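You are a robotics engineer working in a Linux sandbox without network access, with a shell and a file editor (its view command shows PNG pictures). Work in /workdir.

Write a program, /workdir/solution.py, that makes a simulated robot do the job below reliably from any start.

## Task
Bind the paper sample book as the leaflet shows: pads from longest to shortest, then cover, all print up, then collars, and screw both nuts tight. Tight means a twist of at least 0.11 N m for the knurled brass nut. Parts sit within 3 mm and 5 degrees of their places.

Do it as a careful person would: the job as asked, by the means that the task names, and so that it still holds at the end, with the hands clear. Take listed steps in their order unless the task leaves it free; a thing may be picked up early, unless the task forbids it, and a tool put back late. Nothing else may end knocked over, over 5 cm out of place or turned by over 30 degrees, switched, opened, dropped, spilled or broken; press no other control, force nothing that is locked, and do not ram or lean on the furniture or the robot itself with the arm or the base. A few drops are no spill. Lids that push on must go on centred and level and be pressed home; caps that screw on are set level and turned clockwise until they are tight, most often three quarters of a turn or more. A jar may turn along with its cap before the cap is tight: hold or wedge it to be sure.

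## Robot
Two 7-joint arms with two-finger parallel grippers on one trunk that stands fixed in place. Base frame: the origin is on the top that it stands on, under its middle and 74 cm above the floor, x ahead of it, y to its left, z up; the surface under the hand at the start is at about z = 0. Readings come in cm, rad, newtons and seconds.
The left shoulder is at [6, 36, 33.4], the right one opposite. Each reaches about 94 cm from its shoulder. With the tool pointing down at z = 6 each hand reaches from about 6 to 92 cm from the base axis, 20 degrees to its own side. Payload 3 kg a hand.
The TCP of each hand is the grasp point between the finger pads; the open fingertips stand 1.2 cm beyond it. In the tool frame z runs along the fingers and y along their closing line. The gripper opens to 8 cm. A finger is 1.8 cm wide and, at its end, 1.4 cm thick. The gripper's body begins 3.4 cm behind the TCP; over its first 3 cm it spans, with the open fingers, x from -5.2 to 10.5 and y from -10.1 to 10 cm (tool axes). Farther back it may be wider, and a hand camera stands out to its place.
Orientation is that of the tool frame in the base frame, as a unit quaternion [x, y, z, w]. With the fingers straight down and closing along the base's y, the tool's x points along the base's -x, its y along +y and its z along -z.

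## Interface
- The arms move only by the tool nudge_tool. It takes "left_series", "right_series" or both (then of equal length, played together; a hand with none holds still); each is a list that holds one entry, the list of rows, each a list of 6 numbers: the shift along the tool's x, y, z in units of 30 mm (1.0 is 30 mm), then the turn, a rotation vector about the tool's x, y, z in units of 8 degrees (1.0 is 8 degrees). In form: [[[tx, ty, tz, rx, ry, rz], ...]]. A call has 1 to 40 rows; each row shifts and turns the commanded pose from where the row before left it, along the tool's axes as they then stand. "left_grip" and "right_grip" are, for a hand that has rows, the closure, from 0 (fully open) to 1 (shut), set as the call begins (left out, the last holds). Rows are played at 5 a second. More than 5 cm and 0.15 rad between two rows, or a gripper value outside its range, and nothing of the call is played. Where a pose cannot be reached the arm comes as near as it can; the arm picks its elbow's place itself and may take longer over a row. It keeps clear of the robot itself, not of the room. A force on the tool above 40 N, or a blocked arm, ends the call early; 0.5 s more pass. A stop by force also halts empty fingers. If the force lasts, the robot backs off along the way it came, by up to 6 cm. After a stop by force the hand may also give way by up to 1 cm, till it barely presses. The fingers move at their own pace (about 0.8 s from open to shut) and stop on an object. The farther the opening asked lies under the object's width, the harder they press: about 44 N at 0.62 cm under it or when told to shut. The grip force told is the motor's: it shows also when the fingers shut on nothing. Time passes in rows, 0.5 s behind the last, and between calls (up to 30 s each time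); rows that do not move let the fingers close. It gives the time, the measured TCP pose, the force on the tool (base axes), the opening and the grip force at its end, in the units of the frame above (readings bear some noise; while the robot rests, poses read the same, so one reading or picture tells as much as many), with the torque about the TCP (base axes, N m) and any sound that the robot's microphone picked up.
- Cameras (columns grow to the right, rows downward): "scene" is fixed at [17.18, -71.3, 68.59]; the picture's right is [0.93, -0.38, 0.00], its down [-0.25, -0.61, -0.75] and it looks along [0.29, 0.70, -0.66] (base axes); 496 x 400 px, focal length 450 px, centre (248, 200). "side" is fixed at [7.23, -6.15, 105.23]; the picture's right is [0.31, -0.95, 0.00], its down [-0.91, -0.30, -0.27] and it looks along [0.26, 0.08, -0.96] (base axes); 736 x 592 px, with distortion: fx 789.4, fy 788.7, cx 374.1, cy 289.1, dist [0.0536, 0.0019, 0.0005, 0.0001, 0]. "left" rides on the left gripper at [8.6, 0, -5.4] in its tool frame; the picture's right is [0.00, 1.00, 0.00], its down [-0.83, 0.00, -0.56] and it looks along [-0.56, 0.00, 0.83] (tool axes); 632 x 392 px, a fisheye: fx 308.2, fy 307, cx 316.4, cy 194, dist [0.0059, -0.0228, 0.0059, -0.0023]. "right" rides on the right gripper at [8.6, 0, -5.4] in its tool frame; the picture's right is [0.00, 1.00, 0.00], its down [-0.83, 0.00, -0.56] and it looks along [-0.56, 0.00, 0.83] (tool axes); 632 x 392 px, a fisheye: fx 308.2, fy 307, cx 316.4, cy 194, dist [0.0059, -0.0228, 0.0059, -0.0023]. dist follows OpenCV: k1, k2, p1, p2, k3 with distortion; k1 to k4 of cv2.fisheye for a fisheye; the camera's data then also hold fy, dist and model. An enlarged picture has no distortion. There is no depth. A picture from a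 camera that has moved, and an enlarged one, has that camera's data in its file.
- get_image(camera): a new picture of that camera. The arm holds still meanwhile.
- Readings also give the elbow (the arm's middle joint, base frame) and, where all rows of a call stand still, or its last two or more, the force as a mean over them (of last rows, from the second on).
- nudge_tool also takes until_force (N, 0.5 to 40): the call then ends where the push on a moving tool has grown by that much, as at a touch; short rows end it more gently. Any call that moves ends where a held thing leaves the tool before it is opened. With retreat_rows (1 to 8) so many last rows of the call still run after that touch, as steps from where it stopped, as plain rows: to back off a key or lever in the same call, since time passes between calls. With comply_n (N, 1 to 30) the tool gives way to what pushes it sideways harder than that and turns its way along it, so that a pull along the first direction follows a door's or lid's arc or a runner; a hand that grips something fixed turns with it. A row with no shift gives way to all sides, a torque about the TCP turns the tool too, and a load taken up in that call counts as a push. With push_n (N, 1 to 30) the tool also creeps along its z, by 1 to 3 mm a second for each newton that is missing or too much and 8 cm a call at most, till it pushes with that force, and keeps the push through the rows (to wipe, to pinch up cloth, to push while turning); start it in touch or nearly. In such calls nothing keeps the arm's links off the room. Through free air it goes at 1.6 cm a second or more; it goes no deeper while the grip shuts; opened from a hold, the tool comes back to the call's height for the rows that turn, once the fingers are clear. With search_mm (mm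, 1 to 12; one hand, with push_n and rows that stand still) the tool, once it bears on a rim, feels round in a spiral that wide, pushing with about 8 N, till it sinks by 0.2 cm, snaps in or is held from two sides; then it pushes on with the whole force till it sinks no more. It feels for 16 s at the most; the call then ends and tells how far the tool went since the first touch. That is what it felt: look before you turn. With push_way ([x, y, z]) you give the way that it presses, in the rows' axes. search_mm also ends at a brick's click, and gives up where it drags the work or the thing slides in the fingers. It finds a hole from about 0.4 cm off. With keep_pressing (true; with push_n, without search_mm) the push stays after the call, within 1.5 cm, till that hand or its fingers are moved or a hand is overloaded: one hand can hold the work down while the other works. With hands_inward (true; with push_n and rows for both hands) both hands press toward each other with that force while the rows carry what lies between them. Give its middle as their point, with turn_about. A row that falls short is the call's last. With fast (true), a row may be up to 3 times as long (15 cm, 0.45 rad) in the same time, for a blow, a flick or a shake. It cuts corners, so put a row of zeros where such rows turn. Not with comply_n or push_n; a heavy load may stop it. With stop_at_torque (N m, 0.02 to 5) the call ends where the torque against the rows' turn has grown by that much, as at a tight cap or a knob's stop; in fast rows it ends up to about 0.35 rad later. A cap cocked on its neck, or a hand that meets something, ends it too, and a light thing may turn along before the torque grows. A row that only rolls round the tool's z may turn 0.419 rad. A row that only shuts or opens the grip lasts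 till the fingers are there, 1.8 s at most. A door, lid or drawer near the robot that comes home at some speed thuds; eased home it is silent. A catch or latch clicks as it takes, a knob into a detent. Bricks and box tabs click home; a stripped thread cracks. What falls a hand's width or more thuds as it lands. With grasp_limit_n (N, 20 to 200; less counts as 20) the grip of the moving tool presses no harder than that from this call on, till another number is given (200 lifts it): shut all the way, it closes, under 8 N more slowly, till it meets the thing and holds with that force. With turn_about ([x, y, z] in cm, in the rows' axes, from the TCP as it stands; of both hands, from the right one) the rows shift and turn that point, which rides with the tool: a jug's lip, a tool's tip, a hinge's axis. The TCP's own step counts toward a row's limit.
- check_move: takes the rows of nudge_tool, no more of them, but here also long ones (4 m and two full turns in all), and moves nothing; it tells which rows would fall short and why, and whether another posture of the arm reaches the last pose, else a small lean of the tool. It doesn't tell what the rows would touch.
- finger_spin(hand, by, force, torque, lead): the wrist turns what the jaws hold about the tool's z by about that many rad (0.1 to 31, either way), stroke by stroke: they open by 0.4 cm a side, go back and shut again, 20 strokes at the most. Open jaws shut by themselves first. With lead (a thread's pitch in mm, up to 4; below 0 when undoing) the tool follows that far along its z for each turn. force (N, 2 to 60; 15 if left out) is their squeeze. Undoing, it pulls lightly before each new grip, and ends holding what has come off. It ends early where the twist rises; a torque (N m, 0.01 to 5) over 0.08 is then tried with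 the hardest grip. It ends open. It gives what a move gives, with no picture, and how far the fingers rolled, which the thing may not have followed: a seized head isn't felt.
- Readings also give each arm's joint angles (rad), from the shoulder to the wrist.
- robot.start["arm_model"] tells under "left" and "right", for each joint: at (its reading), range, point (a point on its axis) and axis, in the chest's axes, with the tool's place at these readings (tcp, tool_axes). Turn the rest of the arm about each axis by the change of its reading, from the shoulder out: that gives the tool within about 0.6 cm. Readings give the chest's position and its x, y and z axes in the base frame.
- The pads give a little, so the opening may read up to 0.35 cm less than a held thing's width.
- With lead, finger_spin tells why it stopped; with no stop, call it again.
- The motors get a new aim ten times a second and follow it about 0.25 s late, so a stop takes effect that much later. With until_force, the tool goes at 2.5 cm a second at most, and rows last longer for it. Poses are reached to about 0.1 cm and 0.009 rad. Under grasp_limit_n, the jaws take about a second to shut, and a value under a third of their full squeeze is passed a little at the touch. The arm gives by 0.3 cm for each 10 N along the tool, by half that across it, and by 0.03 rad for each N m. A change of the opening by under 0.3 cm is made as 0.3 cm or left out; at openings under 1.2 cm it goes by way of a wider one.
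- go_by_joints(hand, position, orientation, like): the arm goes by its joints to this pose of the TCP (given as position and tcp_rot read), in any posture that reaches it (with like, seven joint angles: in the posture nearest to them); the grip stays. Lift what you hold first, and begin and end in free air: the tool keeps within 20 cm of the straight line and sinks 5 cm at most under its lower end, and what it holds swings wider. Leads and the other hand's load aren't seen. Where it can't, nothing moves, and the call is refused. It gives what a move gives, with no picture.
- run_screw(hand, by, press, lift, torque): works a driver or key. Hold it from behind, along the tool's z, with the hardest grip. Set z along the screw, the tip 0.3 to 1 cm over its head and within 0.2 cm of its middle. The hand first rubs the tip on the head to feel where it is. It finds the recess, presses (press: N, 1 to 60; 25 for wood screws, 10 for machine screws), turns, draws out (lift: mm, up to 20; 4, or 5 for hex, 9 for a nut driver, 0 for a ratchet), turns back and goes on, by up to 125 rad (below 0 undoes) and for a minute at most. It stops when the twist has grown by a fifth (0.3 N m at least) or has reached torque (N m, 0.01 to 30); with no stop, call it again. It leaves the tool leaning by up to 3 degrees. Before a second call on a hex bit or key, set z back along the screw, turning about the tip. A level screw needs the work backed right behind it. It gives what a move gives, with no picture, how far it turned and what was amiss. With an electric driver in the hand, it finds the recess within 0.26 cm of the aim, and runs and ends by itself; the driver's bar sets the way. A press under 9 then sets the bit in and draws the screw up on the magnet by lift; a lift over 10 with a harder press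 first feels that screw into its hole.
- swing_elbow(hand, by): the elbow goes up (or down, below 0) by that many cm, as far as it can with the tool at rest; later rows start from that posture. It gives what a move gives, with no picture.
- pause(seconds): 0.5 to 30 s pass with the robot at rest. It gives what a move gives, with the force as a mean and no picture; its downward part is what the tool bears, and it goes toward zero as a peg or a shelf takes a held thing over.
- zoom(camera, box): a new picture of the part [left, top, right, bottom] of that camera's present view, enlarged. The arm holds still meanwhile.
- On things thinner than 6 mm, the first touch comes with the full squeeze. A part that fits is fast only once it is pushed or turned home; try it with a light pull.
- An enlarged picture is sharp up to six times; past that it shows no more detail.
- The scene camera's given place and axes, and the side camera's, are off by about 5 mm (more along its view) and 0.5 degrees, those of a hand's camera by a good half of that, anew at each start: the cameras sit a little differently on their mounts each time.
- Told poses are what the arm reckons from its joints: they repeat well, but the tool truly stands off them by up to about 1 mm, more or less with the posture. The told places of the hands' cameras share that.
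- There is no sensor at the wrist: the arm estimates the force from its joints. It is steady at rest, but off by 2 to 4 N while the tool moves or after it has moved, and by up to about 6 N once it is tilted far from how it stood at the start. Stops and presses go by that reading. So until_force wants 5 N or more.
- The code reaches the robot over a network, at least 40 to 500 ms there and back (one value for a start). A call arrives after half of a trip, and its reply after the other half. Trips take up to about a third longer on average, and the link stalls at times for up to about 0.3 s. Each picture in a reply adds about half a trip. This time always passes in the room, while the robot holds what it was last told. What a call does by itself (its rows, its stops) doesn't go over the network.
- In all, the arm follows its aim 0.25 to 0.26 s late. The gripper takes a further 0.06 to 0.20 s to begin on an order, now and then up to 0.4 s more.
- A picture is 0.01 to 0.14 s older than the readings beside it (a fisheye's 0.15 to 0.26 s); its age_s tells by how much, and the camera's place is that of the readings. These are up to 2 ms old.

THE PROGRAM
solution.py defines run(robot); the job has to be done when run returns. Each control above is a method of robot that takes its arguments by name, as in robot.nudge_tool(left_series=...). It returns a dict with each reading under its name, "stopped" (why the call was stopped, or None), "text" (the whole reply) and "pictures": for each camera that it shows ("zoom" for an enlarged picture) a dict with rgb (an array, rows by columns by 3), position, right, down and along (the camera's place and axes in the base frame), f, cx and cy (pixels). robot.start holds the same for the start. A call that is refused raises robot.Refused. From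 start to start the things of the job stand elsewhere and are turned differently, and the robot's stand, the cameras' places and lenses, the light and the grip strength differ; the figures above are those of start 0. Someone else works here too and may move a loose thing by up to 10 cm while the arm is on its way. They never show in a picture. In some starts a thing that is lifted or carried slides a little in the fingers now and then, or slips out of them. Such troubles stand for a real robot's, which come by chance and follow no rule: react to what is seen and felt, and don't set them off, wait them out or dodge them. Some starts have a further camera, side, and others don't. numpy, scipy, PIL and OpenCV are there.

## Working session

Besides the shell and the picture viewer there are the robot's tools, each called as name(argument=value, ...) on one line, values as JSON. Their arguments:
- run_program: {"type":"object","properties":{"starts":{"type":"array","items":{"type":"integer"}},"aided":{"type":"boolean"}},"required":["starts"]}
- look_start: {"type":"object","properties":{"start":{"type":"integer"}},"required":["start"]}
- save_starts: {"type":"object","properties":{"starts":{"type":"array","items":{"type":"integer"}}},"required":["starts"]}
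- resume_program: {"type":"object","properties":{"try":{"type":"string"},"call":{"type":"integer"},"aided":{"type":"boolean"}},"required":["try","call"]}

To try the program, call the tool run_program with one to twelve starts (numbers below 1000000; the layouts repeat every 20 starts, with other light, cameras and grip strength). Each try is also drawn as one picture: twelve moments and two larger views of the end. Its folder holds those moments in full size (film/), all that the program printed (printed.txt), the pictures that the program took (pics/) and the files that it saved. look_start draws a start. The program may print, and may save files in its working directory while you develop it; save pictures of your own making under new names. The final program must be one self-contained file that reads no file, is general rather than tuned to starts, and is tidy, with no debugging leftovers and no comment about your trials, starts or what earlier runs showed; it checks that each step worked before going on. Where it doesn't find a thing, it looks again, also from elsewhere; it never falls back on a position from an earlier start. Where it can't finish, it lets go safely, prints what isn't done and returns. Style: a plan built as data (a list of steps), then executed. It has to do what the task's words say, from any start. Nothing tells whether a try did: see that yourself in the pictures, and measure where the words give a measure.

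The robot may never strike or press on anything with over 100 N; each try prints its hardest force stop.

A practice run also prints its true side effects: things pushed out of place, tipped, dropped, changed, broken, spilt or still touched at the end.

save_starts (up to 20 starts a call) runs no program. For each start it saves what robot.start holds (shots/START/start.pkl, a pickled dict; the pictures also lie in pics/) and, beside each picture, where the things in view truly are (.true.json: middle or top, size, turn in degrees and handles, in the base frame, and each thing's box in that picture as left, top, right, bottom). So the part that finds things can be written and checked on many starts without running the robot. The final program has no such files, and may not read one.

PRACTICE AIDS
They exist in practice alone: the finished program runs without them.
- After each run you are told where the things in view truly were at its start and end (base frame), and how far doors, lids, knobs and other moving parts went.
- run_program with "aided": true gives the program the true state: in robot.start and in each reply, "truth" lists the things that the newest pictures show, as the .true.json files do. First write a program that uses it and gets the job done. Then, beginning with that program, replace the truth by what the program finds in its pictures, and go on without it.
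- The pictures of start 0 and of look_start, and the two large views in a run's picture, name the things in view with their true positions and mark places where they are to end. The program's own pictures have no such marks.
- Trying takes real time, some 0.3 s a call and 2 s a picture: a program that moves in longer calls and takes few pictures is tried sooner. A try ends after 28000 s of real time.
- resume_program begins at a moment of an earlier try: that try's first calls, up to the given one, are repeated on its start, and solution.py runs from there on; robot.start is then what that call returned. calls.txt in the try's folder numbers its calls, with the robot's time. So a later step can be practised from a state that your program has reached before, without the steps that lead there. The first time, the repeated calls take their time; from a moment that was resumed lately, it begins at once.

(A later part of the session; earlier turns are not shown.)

```bash
cd /workdir; sed -n 238,335p src/g_job.py
```

```text
        else:
            shifts = itertools.product((1, 2, 3, 4.5, 6, 8, 10, 13), thing.pose.yaw + np.arange(0, 360, 90))
        return sorted((distance * turn(Z, angle) @ X for distance, angle in shifts), key=merit, reverse=True)

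    def pushing_poses(self, thing, shift):
        """Where the shut fingers can stand behind a thing, as low as they can follow it through the shift."""
        way, points = unit(shift), thing.pose @ thing.grid
        points = points[np.abs((points - thing.pose.p) @ np.cross(way, Z)) < 0.7]
        rear = points[points @ way < (points @ way).min() + 0.3]
        for pitch, (swing, gap) in itertools.product((0, 25, -15), ((0, 1.6), (180, 1.6), (90, 2.2), (-90, 2.2))):
            behind = Pose(rear.mean(axis=0) - gap * way, pointing_down(heading(way) + swing, pitch))
            for dip in np.arange(1.6, 0.15, -0.07):
                start = behind.at_height(rear[:, 2].max() - dip + finger_drop(pitch))
                stroke = [start.shifted(t * (shift + 0.7 * way)) for t in np.linspace(0, 1, 8)]
                if all(self.has_room(tool, 0.3, thing, padding=0.1) for tool in stroke):
                    if self.has_room(start.shifted(APPROACH * Z), 0.3):
                        yield start, stroke[-1]
                    break

    def push_clear(self, hand, thing, grasps):
        """Slide a thing to where there is more room; False if this hand cannot get behind it."""
        for shift in self.ways_out(thing, grasps):
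            for start, end in self.pushing_poses(thing, shift):
                if self.can_reach(hand, start) and self.can_reach(hand, end):
                    self.travel(hand, start.shifted(APPROACH * Z), opening=0.3)
                    short = hand.feel(start)
                    if short > 0.4:
                        raise Setback(f"the fingers cannot get down behind the {thing.name}")
                    short = hand.feel(end.at_height(hand.aim.p[2] + 0.15 * bool(short)), step=0.3, force=12)
                    thing.pose = thing.pose.shifted(shift - short * unit(shift))
                    hand.move(hand.aim.shifted(APPROACH * Z - 0.5 * unit(shift)), step=0.8)
                    return True
        return False

    def turn_over(self):
        """Pass the left hand's sheet to the right hand, which takes it from its other side and lays it down."""
        left, right, thing = self.left, self.right, self.left.load
        self.check_load(left)
        held_at = left.hold.inverse.p[0]
        beside = Pose((held_at - np.copysign(2.8, held_at), 0, FINGER_REACH - thing.half[2] - 0.15), pointing_down(0))
        grasp = Grasp(0, beside.inverse, SHEET_WIDTH, 7.0)
        waiting = (overturned(HANDOVER) @ beside).turned(turn(Y, 180), HANDOVER.p).shifted(-8 * Y)
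        self.travel(left, HANDOVER @ left.hold.inverse)
        self.travel(right, waiting, opening=grasp.opening)
        left.swing(Y, 90, HANDOVER.p)
        right.swing(Y, -90, HANDOVER.p)
        right.move(right.aim.shifted(8.1 * Y), step=0.8)
        self.grip(right, thing, grasp)
        left.open(grasp.opening)
        left.move(left.aim.shifted(8 * Y), step=1.5)
        left.swing(Y, -90, HANDOVER.p)
        right.swing(Y, 90, HANDOVER.p)
        self.park(left)
        self.put_down(right)

    def rearrange(self, thing, grasps):
        """Move a thing that lies awkwardly to where the left hand can take it as it needs to."""
        hands = [(self.left, self.right), (self.right, self.left)]
        if thing.pose.p[1] < FAR_RIGHT:
            hands.reverse()
        for means, (hand, other) in itertools.product((self.carry_aside, self.push_clear), hands):
            self.park(other)
            if means(hand, thing, grasps):
                return
        raise Setback(f"neither hand can get at the {thing.name}")

    def clear_hands(self):
        """Put down whatever is held, and raise both hands out of the way."""
        for hand in (self.left, self.right):
            if not hand.load and hand.read("gripper_force") > 5:
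                hand.open(min(1.3 * hand.opening, FULL_OPENING))
            hand.rise(14, 11, 8)
            if hand.load:
                self.put_down(hand)


# ----------------------------------------------------------------------------------- binding

SIGHTING_OFFSETS = ((2.4, 0), (3.4, 0), (4.5, 0), (5.5, 0), (0, 6.8), (0, -6.8), (-2.5, 6.8), (-2.5, -6.8))
ENTRY_DEPTH = 0.9
STROKE = 50
NUT_CLEAR, NUT_LIGHT_GRIP, NUT_HARD_GRIP = 2.3, 1.5, 0.0
TIGHT = 0.11
TWIST_MARGIN = 0.03
TWISTS_TO_STAND = 4
TRIALS, TRIAL_TURN = 7, 6
STACK_GIVE = 0.08
ELBOW_IN = (-0.5, -0.7, 1.15, 2.75, 1.35, 1.0, -1.85)  # keeps the right wrist bent on its way down to the book


class Binder(Handler):
    """The steps of the job. Each begins with a fresh look, so that it can be repeated after a setback."""

    def get_bearings(self):
        for hand in (self.right, self.left):
            if self.book is None and hand.aim.p[2] < 32:
                hand.move(hand.aim.at_height(33))
        self.survey()
```

```bash
cd /workdir; cat src/f_bench.py
```

```text
# ------------------------------------------------------------------------------------- bench

SURVEY_POSE = Pose((24, 0, 30), pointing_down(0))
PARKING = {"left": Pose((45, 48, 45), pointing_down(0)), "right": Pose((45, -48, 45), pointing_down(0))}
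TABLE_MIDDLE, TABLE_SIZE = np.array([36, 0, 1.5]), (54, 104)
AISLE_X = 36
APPROACH = 3.5


class Bench:
    """What is where on the table, how to get about among it, and how to find it."""

    def __init__(self, robot):
        link = Link(robot)
        self.left = Hand(link, "left", shoulder=(6, 36), middle_yaw=-80)
        self.right = Hand(link, "right", shoulder=(6, -36), middle_yaw=95)
        self.back_board = Thing("back board", Slab(20, SHEET_WIDTH, 0.4), BLACK, MAT_TOP + 0.2)
        self.sheets = [sheet(name, length, 0.6, colour) for name, length, colour in PADS]
        self.sheets.append(sheet("cover", 8.4, 0.3, BLACK))
        self.collars = [Thing("collar", COLLAR, STEEL, COLLAR.half[2]) for _ in POST_OFFSETS]
        self.nuts = [Thing("nut", NUT, BRASS, NUT.half[2]) for _ in POST_OFFSETS]
        self.mat = Thing("mat", Slab(27, 15, MAT_TOP), GREEN, MAT_TOP / 2)
        self.pad_boards = [Thing("pad board", PAD_BOARD, WOOD, BOARD_TOP / 2) for _ in range(2)]
        self.cover_board = Thing("cover board", COVER_BOARD, WOOD, BOARD_TOP / 2)
        self.leaflet = Thing("leaflet", Slab(42, 29.7, 0.05), WHITE, 0)
        self.supports = [self.mat, *self.pad_boards, self.cover_board]
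        self.layers = [self.back_board, *self.sheets]
        self.things = [*self.supports, self.leaflet, *self.layers, *self.collars, *self.nuts]
        self.book = self.overview = None
        self.back_board.bound = True
        top = -POST_LENGTH - 2 * self.back_board.half[2]
        for layer in self.layers:
            layer.seat = Pose(top * Z - layer.mouth)
            top += 2 * layer.half[2]
        for y, collar, nut in zip(POST_OFFSETS, self.collars, self.nuts):
            collar.seat, nut.seat = Pose((0, y, top) - collar.mouth), Pose((0, y, -NUT_SLIP_ON) - nut.mouth)

    def set_book(self, pose):
        self.book = pose
        for thing in self.things:
            if thing.bound:
                thing.pose = pose @ thing.seat

    def ground_under(self, thing, pose):
        return surface_heights(self.blocks(thing), pose @ (0.3 * thing.grid)).max()

    def let_fall(self, thing):
        """A thing that was last known in the air is expected on what lies under that place."""
        if thing.pose:
            resting = self.ground_under(thing, thing.pose) + thing.depth(thing.pose.R)
            if thing.pose.p[2] > resting + 1.5:
                thing.pose = thing.pose.at_height(resting + 0.3)

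    def at_posts(self, thing, pose):
        return np.linalg.norm((pose @ thing.mouth - self.book.p)[:2]) < 4

    # Getting about

    def blocks(self, *ignored):
        ignored += (self.left.load, self.right.load)
        blocks = [block for thing in self.things if thing.pose and thing not in ignored for block in thing.blocks()]
        posts = POST_OFFSETS if self.book else ()
        return blocks + [Block(self.book @ Pose(y * Y), np.array([0.25, 0.25, 0]), 0.25) for y in posts]

    def has_room(self, tool, opening, thing=None, padding=0.3):
        """Whether the hand fits in at this pose, its fingers on either side of the thing."""
        blocks = self.blocks(thing)
        return (distances(blocks, tool @ np.vstack(finger_parts(opening)), padding).min() > 0.07
                and distances(blocks, tool @ HAND_BODY, 0.3).min() > 0.05)

    @staticmethod
    def in_aisle(pose, height):
        return Pose((AISLE_X, pose.p[1], height), pose.R)

    def can_reach(self, hand, tool):
        """Whether the hand can come down to this pose, with a centimetre to spare toward the other arm's base."""
        further = tool.shifted(unit(np.append(hand.shoulder * (1, -1) - tool.p[:2], 0)))
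        return hand.reaches(self.in_aisle(tool, max(tool.p[2], 10)), further.shifted(APPROACH * Z), further, tool)

    def routes(self, start, goal):
        """Ways from one pose to another, short and low ones first."""
        routes = [[goal]]
        for height in (6, 8, 10, 12, 15, 20, 32):
            if height >= min(start.p[2], goal.p[2]):
                up, down = (pose.at_height(max(height, pose.p[2])) for pose in (start, goal))
                out, back = self.in_aisle(start, height), self.in_aisle(goal, height)
                routes += [[*via, goal] for via in ([up, down], [out, down], [up, back], [out, back],
                                                    [up, out, back, down])]
        return sorted(routes, key=lambda route: max(pose.p[2] for pose in route) + sum(
            np.linalg.norm(b.p - a.p) for a, b in zip([start, *route], route)))

    def travel(self, hand, goal, opening=None):
        """Take the hand, with its load, to the goal by a way that is clear."""
        points = [HAND_BODY, *finger_parts(hand.opening), *finger_parts(opening or hand.opening)]
        points = np.vstack(points + ([hand.hold @ hand.load.grid] if hand.load else []))
        blocks = self.blocks()

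        def clearance(poses):
            return distances(blocks, np.array([pose @ points for pose in poses]), 0.3).min()

        needed = min(1.0, clearance([hand.aim, goal]) - 0.1)
        clear = (route for route in self.routes(hand.aim, goal) if clearance(hand.path(route, 1.5)) >= needed)
        for route in itertools.islice(clear, 10):
            if hand.reaches(*route):
                with_pauses = [pose for corner in route for pose in (corner, corner)]
                hand.move(*with_pauses, step=2.5 if hand.load else 4.0, opening=opening)
                return
        raise Setback(f"the {hand.side} hand has no clear way")

    def return_to(self, hand, station):
        """Go to a pose high over the table; by the joints, if the wrist is too wound up for a straight way."""
        try:
            self.travel(hand, station)
        except Setback:
            hand.rise(32, 27, 22, 17)
            if hand.aim.p[2] < 16:
                raise
        hand.keep_posture(station)

    def park(self, hand):
        if np.linalg.norm(hand.aim.p - PARKING[hand.side].p) > 2:
            self.return_to(hand, PARKING[hand.side])

    def stand_over(self, hand, point, spot, yaw):
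        """Bring the hand to where the point lies at this spot of the tool's frame, if possible not behind the book."""
        def hidden(tool):
            sight = point + np.linspace(1.2, 8, 15)[:, None] * unit(tool @ hand.mount.p - point)
            return distances(stack, sight - 0.5 * Z, padding=0.5).min() < 0

        stack = [block for layer in self.layers if layer.bound for block in layer.blocks()]
        turns = [(pointing_down(yaw + swing, pitch), rise) for pitch in (0, 25, -15) for rise in (0, 4)
                 for swing in (0, -20, 20, -60, -100, -140, -180)]
        for tool in sorted((Pose(point - R @ spot + rise * Z, R) for R, rise in turns), key=hidden):
            if self.has_room(tool.shifted(-Z), FULL_OPENING, padding=1) and hand.reaches(self.in_aisle(tool, 15), tool):
                self.travel(hand, tool)
                return
        raise Setback(f"the {hand.side} hand cannot get a view")

    # Finding the large things

    def survey(self):
        """Look over the whole table from above, and bring the places of the large things up to date."""
        self.park(self.right)
        self.return_to(self.left, SURVEY_POSE)
        self.left.open(1.5)
        self.overview = self.left.look()
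        self.find_leaflet()
        for thing in self.sheets:
            if not thing.bound:
                self.let_fall(thing)
                thing.pose = self.spot(thing)
        if self.cover_board.pose is None:
            cover = self.sheets[-1].pose.at_height(self.cover_board.height)
            self.cover_board.pose = max((pose @ Pose(-COVER_SLOT * X) for pose in (cover, end_for_end(cover))),
                                        key=lambda pose: self.overview.colour_contrast(self.cover_board, pose))
        for support in self.supports:
            support.pose = self.spot(support, hidden_by=self.sheets + self.supports, good=0.65)
        self.find_book()

    def spot(self, thing, hidden_by=(), good=0.8):
        """The pose of a flat thing in the overview: where it last was or, failing that, anywhere."""
        def merit(match):
            rivals = PALETTE if thing in self.layers else ()
            return match.score + 0.6 * view.colour_contrast(thing, match.pose, rivals) - thing.doubt(match.pose)

        def fits_around(pose):
            nudges = (0 * X, X, -X, Y, -Y) if thing in self.supports else (0 * X, X, -X)
            return [fit([view], thing.shape, pose @ Pose(nudge), LYING_FLAT, 0.6) for nudge in nudges]

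        view = self.overview.without(other.pose @ other.corners for other in (self.leaflet, *hidden_by)
                                     if other.pose and other is not thing)
        matches = fits_around(thing.pose) if thing.pose else []
        if max(map(merit, matches), default=0) < good:
            chart = view.from_above(TABLE_MIDDLE, TABLE_SIZE, 4.5)
            turns = [level((*view.camera.p[:2], thing.height), yaw) for yaw in range(0, 180, 3)]
            for start in search(chart, Slab(*2 * thing.half), turns, thing.colour, count=4, apart=2.5):
                matches += fits_around(start.pose)
        best = max(matches, key=merit)
        if merit(best) < 0.45 and thing.pose:
            return thing.pose
        if merit(best) < 0.3:
            raise Setback(f"the {thing.name} is not to be seen")
        if thing.pose and abs(wrap(best.pose.yaw - thing.pose.yaw)) > 90:
            return end_for_end(best.pose)
        return best.pose

    def find_leaflet(self):
        """The leaflet leans back from the far side of the table; its foot gives it away."""
        if self.leaflet.pose is None:
            foot, slope = Slab(42, 3, 0.05), turn(X, LEAFLET_SLOPE)
            far_side = TABLE_MIDDLE + TABLE_SIZE[0] / 3 * X
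            turns = [Pose(far_side, turn(Z, yaw) @ slope).at_height(1.5 * slope[2, 1]) for yaw in range(-110, -69, 2)]
            chart = self.overview.from_above(TABLE_MIDDLE, TABLE_SIZE, 4.5)
            feet = search(chart, foot, turns, WHITE, count=6, apart=1.5)
            starts = [match.pose @ Pose((self.leaflet.half[1] - 1.5) * Y) for match in feet]
        else:
            starts = [self.leaflet.pose]
        self.leaflet.pose = best_of(fit([self.overview], self.leaflet.shape, start, LYING_FLAT, 1.0)
                                    for start in starts).pose

    def find_book(self):
        """A book that shows nowhere else is taken to be covered; the posts are measured anew before each use."""
        match = self.match_posts(self.left, self.book, play=0.8) if self.book else None
        if match is None or match.score < 0.55:
            top = [layer for layer in self.layers if layer.bound][-1]
            outline = self.spot(top)
            guesses = [(pose @ top.seat.inverse).at_height(TIP_HEIGHT) for pose in (outline, end_for_end(outline))]
            match = best_of(self.match_posts(self.left, guess, play=2.0) for guess in guesses)
        if self.book is None and match.score < 0.4:
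            raise Setback("the posts are not to be seen")
        if self.book is None or match.score > 0.55 and np.linalg.norm(match.pose.p - self.book.p) > 0.35:
            self.set_book(match.pose)

    def posts_in_sight(self):
        """What shows of the posts' upper ends just now."""
        return Group(*[(NUT, nut.seat.p) if nut.bound else (post_tip(0.9 if collar.bound else THREAD_LENGTH), y * Y)
                       for y, collar, nut in zip(POST_OFFSETS, self.collars, self.nuts)])

    def match_posts(self, hand, guess, play, depth=0.0):
        """Find the posts within `play` cm of the guess and within `depth` cm along the line of sight."""
        shape = self.posts_in_sight()
        view = hand.look(guess @ box_corners(shape.half + play / 2))
        if hand.load:
            view.cover(hand.pose @ hand.hold @ hand.load.corners)
        ray = unit(guess.p - view.camera.p)
        poses = [guess] + [level(guess.p + d * ray, guess.yaw + swing)
                           for d in np.arange(-depth, depth + 0.1, 0.25) for swing in (0, -3, 3, -7, 7)]
        return identify([view], shape, poses, (0.5, 0.5, depth + FIXED, FIXED, FIXED, 3), play, good=0.75)

    def locate_posts(self, hand):
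        match = self.match_posts(hand, self.book, play=1.5, depth=0 if self.nuts[0].bound else 0.25)
        if match.score < 0.5 or abs(match.pose.p[2] - TIP_HEIGHT) > 0.4:
            raise Setback("the posts are not where they were")
        self.set_book(match.pose)

    def calibrate(self, hand):
        """Seen from all round, the posts show how the hand's camera is shifted on its mount."""
        facing = self.book.yaw - (180 if hand is self.left else 0)
        rows, offsets, yaws = [], [], []
        for swing in (100, 35, -35, -100):
            self.stand_over(hand, self.book.p, (2, 0, 4), facing + swing)
            match = self.match_posts(hand, self.book, play=2.0, depth=1.0)
            if match.score < 0.55:
                raise Setback("the posts are not where they were")
            rows.append(np.hstack([(hand.pose @ hand.mount).R, -np.eye(3)[:, :2]]))
            offsets.append(TIP_HEIGHT * Z - match.pose.p)
            yaws.append(match.pose.yaw)
        rows, offsets = np.vstack(rows), np.concatenate(offsets)
        solution = np.linalg.lstsq(rows, offsets, rcond=None)[0]
        if np.abs(rows @ solution - offsets).max() > 0.15:
            raise Setback("the views of the posts disagree")
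        hand.mount, hand.calibrated = hand.mount @ Pose(solution[:3]), True
        self.set_book(level((*solution[3:], TIP_HEIGHT), yaws[1]))

    # Finding the loose parts

    def refine(self, thing, views, poses, play):
        """Fit a loose part in any attitude; if it may as well be lying flat on what is under it, take it so."""
        free = identify(views, thing.shape, poses, LOOSE, play, good=0.75)
        flat = fit(views, thing.shape, level(free.pose.p, free.pose.yaw), LEVEL, 0.25)
        if flat.score < free.score - 0.06:
            return free
        under = surface_heights(self.blocks(thing), flat.pose @ (thing.grid * (0.3 if thing.is_round else 0.8)))
        rise, sight = under.max() + thing.half[2] - flat.pose.p[2], flat.pose.p - views[0].camera.p
        if abs(rise) > max(0.4, 0.02 * np.linalg.norm(sight)):
            return flat
        return Match(flat.pose.shifted(rise * (Z if abs(rise) < 0.25 else sight / sight[2])), flat.score)

    def shows_sheet(self, view, thing, pose, least):
        """Whether this very sheet shows at the pose; its length and its colour tell it from the others."""
        scores = {other: fit([view], other.shape, pose @ Pose((thing.half[0] - other.half[0]) * X), LOOSE, 0.25).score
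                  for other in self.sheets if not other.bound}
        face = pose @ (0.8 * thing.grid)
        likeliest_sheet = max(scores, key=lambda other: scores[other] + 0.3 * view.colour_share(other.colour, face))
        return likeliest_sheet is thing and scores[thing] > least and holes_shown(view, thing, pose) > 0.42

    def find_sheet(self, thing):
        """Enlarge the sheet in the overview; unless it plainly lies ready, look closely from either side."""
        guess = thing.pose
        views = [self.left.look(guess @ box_corners(thing.half + 1.2 * (X + Y)))]
        for spot, swing in ((None, 0), ((4, 0, 15), 0), ((1, 0, 14), -180)):
            if spot:
                self.stand_over(self.left, guess.p, spot, (guess.yaw + 45) % 180 - 135 + swing)
                views = [self.left.look(), views[0]]
            pose, score = match_sheet(views, thing, guess, self.overview.camera.p)
            thing.face_down = not shows_print(views[0], thing, pose)
            plain = pose.tilt < 3 and not thing.face_down and not self.at_posts(thing, pose)
            if (spot or plain) and self.shows_sheet(views[0], thing, pose, least=0.5 if spot else 0.65):
                thing.pose = self.refine(thing, views, [pose], play=0.5).pose
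                return
            if score > 0.45:
                guess = pose
        thing.mirages.append(guess.p)
        raise Setback(f"the {thing.name} is not to be seen")

    def refit_boards(self, views, near):
        """Take the exact places of the boards near a point from close views."""
        for board in (*self.pad_boards, self.cover_board):
            if (np.abs(board.pose.inverse @ near)[:2] < board.half[:2] + 4).all():
                board.pose = fit(views, board.shape, board.pose, (0.2, 0.2, FIXED, FIXED, FIXED, 0.5), 0.5).pose

    def lying_at(self, part, views, view, pose):
        """Fits of a collar or nut that one of the views shows at this pose, at each height where it might rest."""
        blocks = self.blocks(self.leaflet, *self.collars, *self.nuts)
        ray = (pose.p - view.camera.p) / (pose.p - view.camera.p)[2]
        for ground in {0.0, *(round(block.pose.p[2] + block.half[2], 1) for block in blocks)}:
            there = pose.shifted(ray * (ground + part.depth(pose.R) - pose.p[2]))
            if np.abs(surface_heights(blocks, there.p + 1.5 * part.grid) - ground).min() < 0.1:
                yield fit(views, part.shape, there, ROUGHLY, 0.25)

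    def sightings(self, kinds, middle):
        """Look at a stretch of the table from above and aslant; lists what might be a collar or nut there."""
        printed = [thing.pose @ thing.corners for thing in (self.leaflet, *self.sheets) if not thing.bound]
        tiles, pictures = (middle - 4.5 * Y, middle + 4.5 * Y), []
        for spot in ((1, 0, 16), (-5, 0, 9)):
            self.stand_over(self.left, middle, spot, 0)
            pictures.append([self.left.look(tile + box_corners((8.5, 5.5, 0))).without(printed) for tile in tiles])
        for tile, views in zip(tiles, zip(*pictures)):
            for view, kind in itertools.product(views, kinds):
                patch = view.from_above(tile, (20, 12), 18)
                for rough in search(patch, kind.shape, attitudes(kind.shape, tile), kind.colour, count=4, apart=1.3):
                    for start in attitudes_shown(view, kind, rough.pose.p, span=3.4)[:2]:
                        for pose, score in self.lying_at(kind, views, view, start.pose):
                            yield kind.shape, Match(pose, score + 0.25 * start.score - kind.doubt(pose))

    def places_taken(self, parts):
        return [other.pose.p for other in self.collars + self.nuts if other.pose and other not in parts]

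    def sweep_for(self, parts, near, stretches=None):
        """Search for collars and nuts, stretch by stretch and nearest first, until each has a convincing place."""
        kinds = {part.shape: part for part in parts}.values()
        middle = self.cover_board.pose.at_height(0.7).p
        middles = [middle + (x, y, 0) for x in (0, -17) for y in (-9, 9, -27, 27)]
        middles += [self.book @ offset for offset in ((-5, 0, -2), (-5, 4.5, -6.5), (-5, -4.5, -6.5))]
        sightings, found = [], {}
        for middle in sorted(middles, key=lambda middle: np.linalg.norm(middle - near))[:stretches]:
            sightings += self.sightings(kinds, middle)
            found = share_out(parts, sightings, self.places_taken(parts))
            if len(found) == len(parts) and min(match.score for match in found.values()) > 0.75:
                break
        for part in parts:
            part.pose = found[part].pose if part in found else None

    def examine(self, part):
        """Take two close views of the place where a collar or nut is thought to be."""
        near, views, surroundings = part.pose.p, [], []
        for spot in ((-2, -2, 7), (1, 4, 6)):
            self.stand_over(self.left, near, spot, 0)
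            views.append(self.left.look(near + box_corners((1.5, 1.5, 1))))
            surroundings.append(self.left.look())
        self.refit_boards(surroundings, near)
        matches = [identify(views, part.shape, [part.pose], LOOSE, play=0.8, good=0.75)]
        for view in views if matches[0].score < 0.75 else ():
            for start in attitudes_shown(view, part, near, span=5, thorough=True)[:6]:
                matches += self.lying_at(part, views, view, start.pose)
        found = share_out([part], [(part.shape, match) for match in matches], self.places_taken([part]))
        return self.refine(part, views, [found[part].pose], play=0.3) if found else Match(part.pose, 0.0)

    def find_small_part(self, part):
        """Make sure of a collar's or nut's place; where it is not there, search for it and try again."""
        self.let_fall(part)
        near = (part.pose or self.cover_board.pose).p
        for _ in range(5):
            if part.pose is None:
                self.sweep_for([part], near)
            if part.pose:
                expected, match = part.pose, self.examine(part)
                part.pose = match.pose if match.score > 0.58 else None
                if part.pose is None:
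                    part.mirages.append(expected.p)
                elif np.linalg.norm(match.pose.p - expected.p) < 0.8:
                    return
        raise Setback(f"a {part.name} is not to be found")


def leanings(thing, pose, eye):
    """Ways in which a sheet at this pose might lie higher or propped up and look much the same to the eye."""
    ray = (pose.p - eye) / (pose.p - eye)[2]
    along = unit(pose.R[:, 0] - pose.R[2, 0] * ray)
    slants = [(slope, 0) for slope in (0, -7, 7, -15, 15, -24, 24, -35, 35, -48, 48, -62, 62)]
    slants += itertools.product((0, -15, 15), (-22, 22, -42, 42, -62, 62))
    turns = [turn(Z, heading(along + np.tan(np.radians(slope)) * ray)) @ turn(Y, -slope) @ turn(X, roll)
             for slope, roll in slants]
    return [Pose(pose.p + (z - pose.p[2]) * ray, R) for z in np.arange(0.8, 7, 1.2) for R in turns
            if z > thing.depth(R) - 0.7]


def match_sheet(views, thing, guess, eye):
    """See how a sheet lies, and at which of its ends the holes are. The guess is how it looked to the eye."""
    def fits_from(poses, reach):
        return [fit(views, thing.shape, pose, LOOSE, reach) for pose in poses if shows_face(pose)]

    def shows_face(pose):
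        return angle_between(pose.R[:, 2], views[0].camera.p - pose.p) < 72

    best = fit(views, thing.shape, guess, LOOSE, 0.25)
    if best.score < 0.75:
        best = best_of([best, *fits_from(poses_by_colour(views, thing, guess)[:4], 0.4)])
    if best.score < 0.6:
        guesses = [guess, *filter(shows_face, leanings(thing, guess, eye))]
        rough = identify(views, thing.shape, guesses, LOOSE, play=2.5, good=0.75, colour=thing.colour)
        nudges = [Pose(R=turn(Z, yaw) @ turn(X, roll)) for yaw in (-3.5, 0, 3.5) for roll in (-10, 0, 10)]
        best = best_of([best, rough, *fits_from([rough.pose @ nudge for nudge in nudges], 0.55)])
    matches = [best]
    for _ in range(2):
        matches.append(fit(views, thing.shape, end_for_end(matches[-1].pose), LOOSE, 0.25))
    return max(matches, key=lambda match: match.score + 0.5 * holes_shown(views[0], thing, match.pose))


def attitudes(shape, point, thorough=False):
    """Ways in which a collar or nut may lie at this point."""
    tilts = (25, 47, 68, 90) if thorough else (47, 90) if shape is COLLAR else (90,)
    turns = [np.eye(3)] + ([turn(Y, 180)] if shape is NUT else [])
    turns += [turn(Z, yaw) @ turn(Y, tilt) for tilt in tilts
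              for yaw in range(0, 180 if shape is COLLAR and tilt == 90 else 360, 20)]
    return [Pose(point, R) for R in turns]


def attitudes_shown(view, part, point, span, thorough=False):
    """Those ways, each slid to where it suits the view around the point; the best first."""
    patch = view.from_above(point, (span, span), 24)
    return likeliest(patch, part.shape, attitudes(part.shape, point, thorough), part.colour)


def share_out(parts, sightings, taken):
    """Give each part the best sighting of its shape that is not at a place already taken."""
    found, taken = {}, list(taken)
    for shape, match in sorted(sightings, key=lambda sighting: -sighting[1].score):
        wanting = [part for part in parts if part.shape is shape and part not in found]
        if wanting and match.score > 0.45 and all(np.linalg.norm(match.pose.p - p) > 1.4 for p in taken):
            found[wanting[0]] = match
            taken.append(match.pose.p)
    return found
```

```bash
cd /workdir; cat src/e_hands.py; cat src/z_debug.py
```

```text
# ------------------------------------------------------------------------------------- hands

FINGER_REACH = 1.28
FINGER_HALF_WIDTH = 0.9
FULL_OPENING = 8.0


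class Setback(Exception):
    """Something did not go as meant; the step begins again with a fresh look."""


def lofted(first, second, spacing):
    """Points on the faces of the solid between two sections, each given as (z, x from, x to, y from, y to)."""
    counts = (np.maximum(np.abs(np.diff(first[1:])), np.abs(np.diff(second[1:])))[::2] / spacing).astype(int) + 2
    levels = np.linspace(first, second, int(abs(second[0] - first[0]) / (2 * spacing)) + 2)
    return np.array([(x, y, z) for k, (z, x0, x1, y0, y1) in enumerate(levels)
                     for i, x in enumerate(np.linspace(x0, x1, counts[0]))
                     for j, y in enumerate(np.linspace(y0, y1, counts[1]))
                     if k == 0 or i in (0, counts[0] - 1) or j in (0, counts[1] - 1)])


FINGER_PAD = lofted((FINGER_REACH, -0.9, 0.9, 0, 1.4), (-0.7, -0.9, 0.9, 0, 1.5), 0.4)
FINGER_LINK = lofted((-0.7, -0.9, 0.9, 0.3, 1.5), (-3.4, -1, 1, 1.5, 3.1), 0.8)
HAND_BODY = np.vstack([lofted((-2.7, -2.7, 2.7, -10.4, 10.4), (-8, -2.7, 2.7, -10.4, 10.4), 1.1),
                       lofted((-4.2, -5.6, -2, -2, 2), (-8.7, -5.6, -2, -2, 2), 1.2),
                       lofted((-4.8, 9.2, 10.4, -2.4, 2.4), (-6.1, 6.8, 11, -2.4, 2.4), 1.0),
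                       lofted((-9, -5, 5, -5, 5), (-24, -6, 6, -6, 6), 3.5)])


def finger_parts(opening):
    return [(part + opening / 2 * Y) * [1, side, 1] for part in (FINGER_PAD, FINGER_LINK) for side in (1, -1)]


def finger_drop(pitch):
    """How far the fingers' lowest corner lies under the TCP."""
    return FINGER_REACH * np.cos(np.radians(pitch)) + FINGER_HALF_WIDTH * abs(np.sin(np.radians(pitch)))


def sameness(a, b):
    """1 for two tool poses that are alike; falls off as they have the fingers and the wrist in other places."""
    marks = np.array([(0, 2, 1), (0, -2, 1), (0, 0, -2)])
    return max(np.exp(-np.square(a @ marks - b @ (marks * (1, side, 1))).sum(axis=1).max() / 2) for side in (1, -1))


class Link:
    """The robot, with its latest readings."""

    def __init__(self, robot):
        self.robot, self.reading = robot, robot.start

    def call(self, control, **arguments):
        try:
            reply = getattr(self.robot, control)(**arguments)
        except self.robot.Refused as refusal:
            raise Setback(f"{control} was refused: {refusal}") from refusal
        if "left_position" in reply:
            self.reading = reply
        return reply


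class Hand:
    """One arm with its gripper and camera. `aim` follows the commanded pose, `hold` is the load's pose in the tool."""

    def __init__(self, link, side, shoulder, middle_yaw):
        self.link, self.side, self.shoulder, self.middle_yaw = link, side, np.array(shoulder), middle_yaw
        self.aim = self.pose
        self.lens = link.reading["pictures"][side]
        axes = np.column_stack([self.lens["right"], self.lens["down"], self.lens["along"]])
        self.mount = self.pose.inverse @ Pose(self.lens["position"], Rotation.from_matrix(axes).as_matrix())
        self.calibrated = False
        self.load = self.hold = self.posture = None

    def read(self, name):
        return self.link.reading[f"{self.side}_{name}"]

    @property
    def pose(self):
        return Pose(self.read("position"), Rotation.from_quat(self.read("tcp_rot")).as_matrix())

    @property
    def opening(self):
        return self.read("opening")

    def yaw_of(self, pose):
        """The tool's yaw, counted the way round that the wrist can go."""
        return wrap(heading(pose.R[:, 1]) - 90, self.middle_yaw)

    def strain(self, pose):
        """Grows as the wrist comes so near the shoulder that the arm can hardly fold enough."""
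        return max(0, 31 - np.linalg.norm((pose @ (-20 * Z))[:2] - self.shoulder)) / 3

    def path(self, waypoints, step, swing=7.0):
        poses = []
        for a, b in zip([self.aim, *waypoints], waypoints):
            spin = self.yaw_of(b) - self.yaw_of(a)
            lean = rotvec(turn(Z, -spin) @ b.R @ a.R.T)
            n = int(max(np.linalg.norm(b.p - a.p) / step, np.hypot(spin, np.degrees(np.linalg.norm(lean))) / swing)) + 1
            poses += [Pose(a.p + t * (b.p - a.p), turn(Z, t * spin) @ Rotation.from_rotvec(t * lean).as_matrix() @ a.R)
                      for t in np.arange(1, n + 1) / n]
        return poses

    def rows(self, poses):
        """Rows through the poses, and where they end; the rounding of each row is made up for in the next."""
        rows, at = [], self.aim
        for pose in poses:
            step = at.inverse @ pose
            shift, spin = np.round(step.p, 2), np.round(rotvec(step.R), 3)
            rows.append([float(v) for v in (*shift / 3, *np.degrees(spin) / 8)])
            at = at @ Pose(shift, Rotation.from_rotvec(spin).as_matrix())
        return rows, at

    def reaches(self, *waypoints):
        rows, _ = self.rows(self.path(waypoints, 60, 50))
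        return "fall short" not in self.link.call("check_move", **{f"{self.side}_series": [rows]})["text"]

    def play(self, poses, opening=None, **options):
        """Go through the poses. False if the tool, feeling its way as the options ask, did not get to their end."""
        if opening is not None:
            options[f"{self.side}_grip"] = float(1 - opening / FULL_OPENING)
        for first in range(0, len(poses), 40):
            rows, end = self.rows(poses[first:first + 40])
            stopped = self.link.call("nudge_tool", **{f"{self.side}_series": [rows]}, **options)["stopped"]
            astray = np.linalg.norm(self.pose.p - end.p) > 0.8 or np.linalg.norm(rotvec(self.pose.R @ end.R.T)) > 0.06
            self.aim = self.pose if stopped or astray else end
            if self.load and (self.opening < 0.35 or "left the tool" in (stopped or "")):
                self.lose_load()
            if (stopped or astray) and "until_force" in options:
                return False
            if stopped or astray:
                raise Setback(f"the {self.side} hand did not get through: {stopped or 'it fell short'}")
        return True

    def lose_load(self):
        thing, self.load = self.load, None
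        thing.pose = self.pose @ self.hold
        raise Setback(f"the {thing.name} slipped out of the fingers")

    def move(self, *waypoints, step=3.0, **options):
        return self.play(self.path(waypoints, step), **options)

    def feel(self, goal, step=0.12, force=6.5):
        """Go slowly toward the goal until something is in the way; gives how far short of it the tool is."""
        for _ in range(3):
            start = self.aim
            if self.move(goal, step=step, until_force=force):
                return 0.0
            if np.linalg.norm(self.aim.p - start.p) < 0.15:
                break
        return float(np.linalg.norm(self.aim.p - goal.p))

    def settle(self, goal, point=(0, 0, 0), tolerance=0.05):
        """Go to the goal and trim the aim until this point of the tool is where it should be."""
        self.move(goal, goal, step=1.5)
        for gain in (0.7, 0.5, 0.4, 0.3, 0.3, 0.3):
            error = goal @ point - self.pose @ point
            if np.hypot(*error[:2]) < tolerance and abs(error[2]) < 0.12:
                break
            trimmed = self.aim.shifted(gain * error)
            self.move(trimmed, trimmed)

    def roll(self, degrees, opening):
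        """Set the fingers, then turn about the tool's axis; clockwise from above if it points down."""
        angles = np.linspace(0, degrees, int(abs(degrees) / 21) + 2)
        self.play([self.aim @ Pose(R=turn(Z, angle)) for angle in angles], opening, grasp_limit_n=200)

    def swing(self, axis, degrees, about):
        self.play([self.aim.turned(turn(axis, angle), about) for angle in np.linspace(0, degrees, 15)])

    def open(self, opening):
        self.load = None
        self.move(self.aim, opening=opening)

    def close(self, force):
        self.move(self.aim, opening=0.0, grasp_limit_n=force)

    def rise(self, *heights):
        """Go up to the first of these heights that the arm can reach; aslant, if the robot's body is in the way."""
        poses = [self.aim.at_height(z) for z in heights if z > self.aim.p[2]]
        for pose in itertools.islice(filter(self.reaches, poses), 1):
            try:
                self.move(pose, step=0.8)
            except Setback:
                self.move(self.aim.shifted(0.6 * X + Z), pose.shifted(2 * X), step=0.8)

    def go_by_joints(self, goal, posture):
        self.link.call("go_by_joints", hand=self.side, position=goal.p.tolist(), like=list(posture),
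                       orientation=Rotation.from_matrix(goal.R).as_quat().tolist())
        self.aim = self.pose

    def keep_posture(self, goal):
        """Go to the goal by the joints, if the arm has drifted from the posture that it had at the first call."""
        joints = np.array(self.read("joint angles"))
        if self.posture is None:
            self.posture = joints
        if np.abs(joints - self.posture).max() > 0.2 or np.linalg.norm(goal.p - self.aim.p) > 2:
            self.go_by_joints(goal, self.posture.tolist())

    def view_of(self, picture, pose, opening):
        focal = np.array([picture["f"], picture.get("fy", picture["f"])])
        centre = np.array([picture["cx"], picture["cy"]]) - 0.5
        view = View(picture["rgb"], pose @ self.mount, focal, centre, picture.get("dist"))
        for part in finger_parts(opening):
            view.cover(pose @ part)
        return view

    def lens_at(self, pose, opening):
        """The camera's geometry with the tool at this pose, for planning."""
        return self.view_of(self.lens, pose, opening)

    def look(self, points=None):
        """The camera's whole picture, or an enlarged one of the part that holds the points."""
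        if points is None:
            picture = self.link.call("get_image", camera=self.side)["pictures"][self.side]
        else:
            picture = self.link.call("zoom", camera=self.side, box=self.box_around(points))["pictures"]["zoom"]
        view = self.view_of(picture, self.pose, self.opening)
        view.free[view.rgb.max(axis=2) < 5] = 0
        return view

    def box_around(self, points):
        pixels = self.lens_at(self.pose, self.opening).project(points)
        size = np.array(self.lens["rgb"].shape[1::-1])
        middle = np.clip((pixels.min(axis=0) + pixels.max(axis=0)) / 2, 12, size - 12)
        half = np.minimum(np.maximum(np.ptp(pixels, axis=0) / 2 + 8, 45), np.minimum(middle, size - middle))
        return [int(v) for v in (*middle - half, *middle + half)]




# ======================= development appendix =======================
import os, pickle, sys, time, traceback
_CFG = dict(probe=False, resume=None, stop=None, pics=True, skip=(), limit=7200)
#CFG#
_LOG = open('log.txt', 'w'); _T0 = time.time(); _S = dict(calls=0, pic=0, binder=None)
os.makedirs('dbg', exist_ok=True)
def _f(v, n=2): return '[' + ' '.join(('%.*f' % (n, x)) for x in np.ravel(v)) + ']'
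def _log(*a): print(*a, file=_LOG, flush=True)
def _who(skip=2):
    f = sys._getframe(skip); names = []
    while f and len(names) < 3:
        n = f.f_code.co_name
        if not n.startswith(('_', '<')) and n not in ('call', 'drive', 'play', 'move', 'best_of', 'carry_out', 'run'): names.append(n)
        f = f.f_back
    return '<'.join(names)
_call0 = Link.call
def _call(self, control, **a):
    if time.time() - _S.get('t1', time.time()) > _CFG['limit']: raise _Stop
    try: r = _call0(self, control, **a)
    except Setback as e:
        _log('  REFUSED', control, str(e)[:300]); raise
    _S['calls'] += 1
    if control == 'check_move':
        if 'fall short' in r['text']: _log('  chk-no', _who(), r['text'][22:110].replace('\n', ' '))
    elif control in ('zoom', 'get_image'):
        if 'truth' in r: _S['truth'] = r['truth']
    else:
        h = a.get('hand') or ('left' if 'left_series' in a else 'right')
        R = Rotation.from_quat(r[h + '_tcp_rot']).as_matrix()
        _log('  #%d %s %s t%.1f r%.0f %s y%.0f p%.0f o%.2f/%.0f F%s M%s' % (_S['calls'], h[0], _who(), r['clock'], time.time() - _S.setdefault('t1', time.time()), _f(r[h + '_position']), wrap(heading(R[:, 1]) - 90), np.degrees(np.arcsin(np.clip(R[2, 0], -1, 1))),
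             r[h + '_opening'], r[h + '_gripper_force'], _f(r[h + '_force'], 0), _f(r[h + '_moment'])), ('STOP ' + r['stopped'][:90]) if r['stopped'] else '', r.get('sound') or '',
             ' | '.join(l for l in r['text'].splitlines() if not l.startswith(('left_', 'right_', 'chest', 'clock')))[:500] if control == 'finger_spin' or 'stop_at_torque' in a else '', _f(r[h + '_joint angles']) if 'travel' in _who() or control == 'go_by_joints' else '')
    return r
Link.call = _call
def _draw(view, shape, pose, text):
    im = view.rgb[..., ::-1].copy()
    for u in view.drawn(shape, pose)[1]: cv2.circle(im, (int(u[0] * 16), int(u[1] * 16)), 14, (255, 0, 255), -1, cv2.LINE_AA, 4)
    im = cv2.resize(im, (round(im.shape[1] * 392 / im.shape[0]), 392), interpolation=cv2.INTER_AREA)
    cv2.putText(im, text, (3, 16), 0, 0.55, (0, 0, 0), 4); cv2.putText(im, text, (3, 16), 0, 0.55, (255, 255, 255), 1)
    return im
def _near(pose):
    T = [t for t in _S.get('truth') or [] if 'leaflet' not in t['name']]
    if not T: return ''
    t = min(T, key=lambda t: np.linalg.norm(pose.p - t['centre']))
    return 'vs %s %s y%.0f T%s' % (t['name'][:12], _f(pose.p - t['centre']), t['yaw'], t['tilt'])
def _report(tag, views, shape, m, dt, extra=None):
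    _S['pic'] += 1
    _log('  fit%03d %s s%.2f %s y%.1f T%.1f %.1fs' % (_S['pic'], tag, m.score, _f(m.pose.p), m.pose.yaw, m.pose.tilt, dt), _near(m.pose) if not isinstance(shape, Group) else '')
    if _CFG['pics']:
        cv2.imwrite('dbg/%03d_%s.jpg' % (_S['pic'], tag.split('<')[0]), np.hstack([_draw(v, shape, m.pose, '%d %s %.2f' % (_S['pic'], tag[:30], m.score)) for v in views]))
        vs = [dict(rgb=cv2.imencode('.jpg', v.rgb, [1, 96])[1], free=cv2.imencode('.png', v.free)[1], p=v.camera.p, R=v.camera.R, focal=v.focal, centre=v.centre, dist=v.dist) for v in views]
        sd = ('slab', shape.half, shape.holes) if isinstance(shape, Slab) else ('nut' if shape is NUT else 'collar',) if isinstance(shape, Turned) else ('group', [(s.z, s.r, s is NUT, o) for s, o in shape.members])
        pickle.dump(dict(views=vs, shape=sd, pose=(m.pose.p, m.pose.R), score=m.score, extra=extra, truth=_S.get('truth')), open('dbg/%03d.pkl' % _S['pic'], 'wb'))
_identify0 = identify
def identify(views, shape, poses, freedom, play, good, axes=np.eye(3), colour=None):
    t = time.time(); m = _identify0(views, shape, poses, freedom, play, good, axes, colour)
    _report(_who(), views, shape, m, time.time() - t, dict(poses=[(p.p, p.R) for p in poses], freedom=freedom, play=play, good=good, axes=axes)); return m
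_match0 = match_sheet
def match_sheet(views, thing, guess, eye):
    t = time.time(); m = _match0(views, thing, guess, eye)
    _report('sheet<' + _who(), views, thing.shape, m, time.time() - t, dict(poses=[(guess.p, guess.R)]))
    _log('    holes %.2f print %s alone %.2f' % (holes_shown(views[0], thing, m.pose), shows_print(views[0], thing, m.pose), fit(views[:1], thing.shape, m.pose, LOOSE, 0.25).score)); return m
def _wrap(cls, name, after):
    f0 = getattr(cls, name)
    def _w(self, *a, **k):
        t = time.time(); r = f0(self, *a, **k); after(self, a, r, time.time() - t); return r
    setattr(cls, name, _w)
def _after_survey(b, a, r, dt):
    _S['pic'] += 1; im = b.overview.rgb[..., ::-1].copy(); im = cv2.resize(im, None, fx=2, fy=2)
    for t in b.things:
        if t.pose:
            for u in b.overview.drawn(t.shape, t.pose)[1] * 2 + 0.5: cv2.circle(im, (int(u[0] * 16), int(u[1] * 16)), 12, (255, 0, 255), -1, cv2.LINE_AA, 4)
    cv2.imwrite('dbg/%03d_survey.jpg' % _S['pic'], im)
    _log('  survey%03d %.1fs' % (_S['pic'], dt), ' '.join('%s%s%.0f' % (t.name[0], _f(t.pose.p[:2], 1), t.pose.yaw) for t in b.supports + [b.leaflet]), 'book', _f(b.book.p), '%.1f' % b.book.yaw)
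_wrap(Bench, 'survey', _after_survey)
_wrap(Bench, 'refit_boards', lambda b, a, r, dt: _log('  boards', [(_f(t.pose.p[:2]), round(t.pose.yaw, 1)) for t in (*b.pad_boards, b.cover_board)]))
_wrap(Bench, 'calibrate', lambda b, a, r, dt: _log('  calibrated', a[0].side, _f(a[0].mount.p), _f(b.book.p)))
_wrap(Bench, 'refine', lambda b, a, r, dt: _log('  refined', a[0].name, '%.2f' % r.score, _f(r.pose.p), 'y%.1f T%.1f' % (r.pose.yaw, r.pose.tilt)))
_wrap(Bench, 'sweep_for', lambda b, a, r, dt: _log('  swept %.0fs' % dt, [(p.name, _f(p.pose.p), round(p.pose.tilt)) if p.pose else None for p in a[0]]))
_share0 = share_out
def share_out(parts, sightings, taken):
    r = _share0(parts, sightings, taken); _log('  share', [(p.name, round(m.score, 2), _f(m.pose.p, 1)) for p, m in r.items()]); return r
_wrap(Handler, 'choose_grasp', lambda b, a, r, dt: _log('  grasp %.1fs' % dt, a[0].side, a[1].name, r and ('cost %.2f' % r.cost, _f(r.hold.inverse.p), 'pitch %.0f' % np.degrees(np.arcsin((a[1].pose @ r.hold.inverse).R[2, 0])), _f(r.hold.R[:, 2]), round(r.opening, 2))))
_wrap(Handler, 'ways_out', lambda b, a, r, dt: _log('  ways_out %.1fs' % dt, [_f(s[:2], 1) for s in r[:5]]))
_wrap(Handler, 'check_load', lambda b, a, r, dt: _log('  hold', _f(a[0].hold.p), 'mouth', _f(b.book.inverse @ a[0].pose @ a[0].hold @ a[0].load.mouth)))
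_wrap(Binder, 'try_twist', lambda b, a, r, dt: _log('  TWIST %.2f' % r))
_wrap(Binder, 'gap_under_nut', lambda b, a, r, dt: _log('  GAP', a[0], '%.2f' % r, [(_f(t['centre']), t['yaw']) for t in _S.get('truth') or [] if 'nut' in t['name'] or 'back' in t['name']]))
def _nut_truth(b, tag):
    b.left.look(b.book @ box_corners((1.5, 3, 1)))
    _log('  NUTS', tag, [(_f(t['centre'][::2], 1), t['yaw']) for t in _S.get('truth') or [] if 'nut' in t['name'] or 'back' in t['name']])
_roll0 = Hand.roll
def _roll(self, degrees, opening):
    _roll0(self, degrees, opening)
    if _CFG['probe'] and degrees < 0 and sys._getframe(1).f_code.co_name == 'tighten_nut': _nut_truth(_S['binder'], 'stroke')
Hand.roll = _roll
_wrap(Binder, 'reach_for_nut', lambda b, a, r, dt: _CFG['probe'] and _nut_truth(b, 'reach'))
def _probe(b):
    def yaw(i):
        b.left.look(b.book @ box_corners((1.5, 3, 1)))
        T = [t for t in _S.get('truth') or [] if 'nut' in t['name']]
        T = [t for t in T if np.linalg.norm((b.book @ b.nuts[i].seat.p - t['centre'])[:2]) < 1.5]
        return T[0]['yaw'] if T else np.nan
    for i in (0, 1):
        b.hover_over_nut(i, STROKE); b.right.close(20); y0 = yaw(i); b.reach_for_nut(i); out = []
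        for k in range(16):
            t = b.try_twist(); y = yaw(i); out.append('%.2f/%.0f' % (t, wrap(y0 - y))); y0 = y if y == y else y0
        _log('  PROBE', i, ' '.join(out)); b.left.roll(-16 * TRIAL_TURN, NUT_CLEAR)
        b.right.open(FULL_OPENING); b.leave_nut()
def _plain(o):
    if isinstance(o, Pose): return ('P', o.p, o.R)
    return o
def _unplain(o): return Pose(o[1], o[2]) if isinstance(o, tuple) and o and isinstance(o[0], str) and o[0] == 'P' else o
def _save(b, i):
    st = dict(index=i, calls=_S['calls'], book=_plain(b.book), things=[(_plain(t.pose), _plain(t.seat), t.bound) for t in b.things],
              hands=[{k: _plain(getattr(h, k)) for k in ('aim', 'lens', 'mount', 'calibrated', 'posture')} for h in (b.left, b.right)])
    pickle.dump(st, open('state%02d.pkl' % i, 'wb'))
_carry0 = Binder.carry_out
class _Stop(Exception): pass
def _carry(self, step):
    i = PLAN.index(step); _S['binder'] = self
    if _S.get('state'):
        st = _S['state']
        if i < st['index']: return True
        _S['state'] = None; _S['calls'] = st['calls']; self.book = _unplain(st['book'])
        for t, (p, s, bd) in zip(self.things, st['things']): t.pose, t.seat, t.bound = _unplain(p), _unplain(s), bd
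        for h, d in zip((self.left, self.right), st['hands']):
            for k, v in d.items(): setattr(h, k, _unplain(v))
        if '_experiment' in globals(): _experiment(self); raise _Stop
    if i in _CFG['skip']: return True
    if _CFG['stop'] is not None and _CFG['stop'] <= i < 18: return True
    _save(self, i); _log('== STEP %d %s calls %d clock %.0f real %.0f' % (i, step.title, _S['calls'], self.left.link.reading['clock'], time.time() - _T0))
    if _CFG['probe'] and i == 18 and all(n.bound for n in self.nuts) and not _S.get('probed'):
        _S['probed'] = True
        try: _probe(self)
        except Setback: pass
    def action(b, *a):
        try: step.action(b, *a)
        except (ValueError, cv2.error): _log('!! SETBACK CRASH', traceback.format_exc()); raise
    return _carry0(self, step._replace(action=action))
Binder.carry_out = _carry
_sb0 = Setback.__init__
def _sb(self, *a): _sb0(self, *a); _log('!! SETBACK', *a)
Setback.__init__ = _sb
_run0 = run
def run(robot):
    if _CFG['resume']:
        _S['state'] = pickle.load(open('/workdir/runs/' + _CFG['resume'], 'rb'))
        robot.start['pictures'] = {s: h['lens'] for s, h in zip(('left', 'right'), _S['state']['hands'])}
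    try: _run0(robot)
    except _Stop: pass
    except Exception:
        _log(traceback.format_exc()); raise
    import resource; _log('== END real %.0f rss %d MB' % (time.time() - _S.get('t1', _T0), resource.getrusage(0).ru_maxrss / 1024))
```

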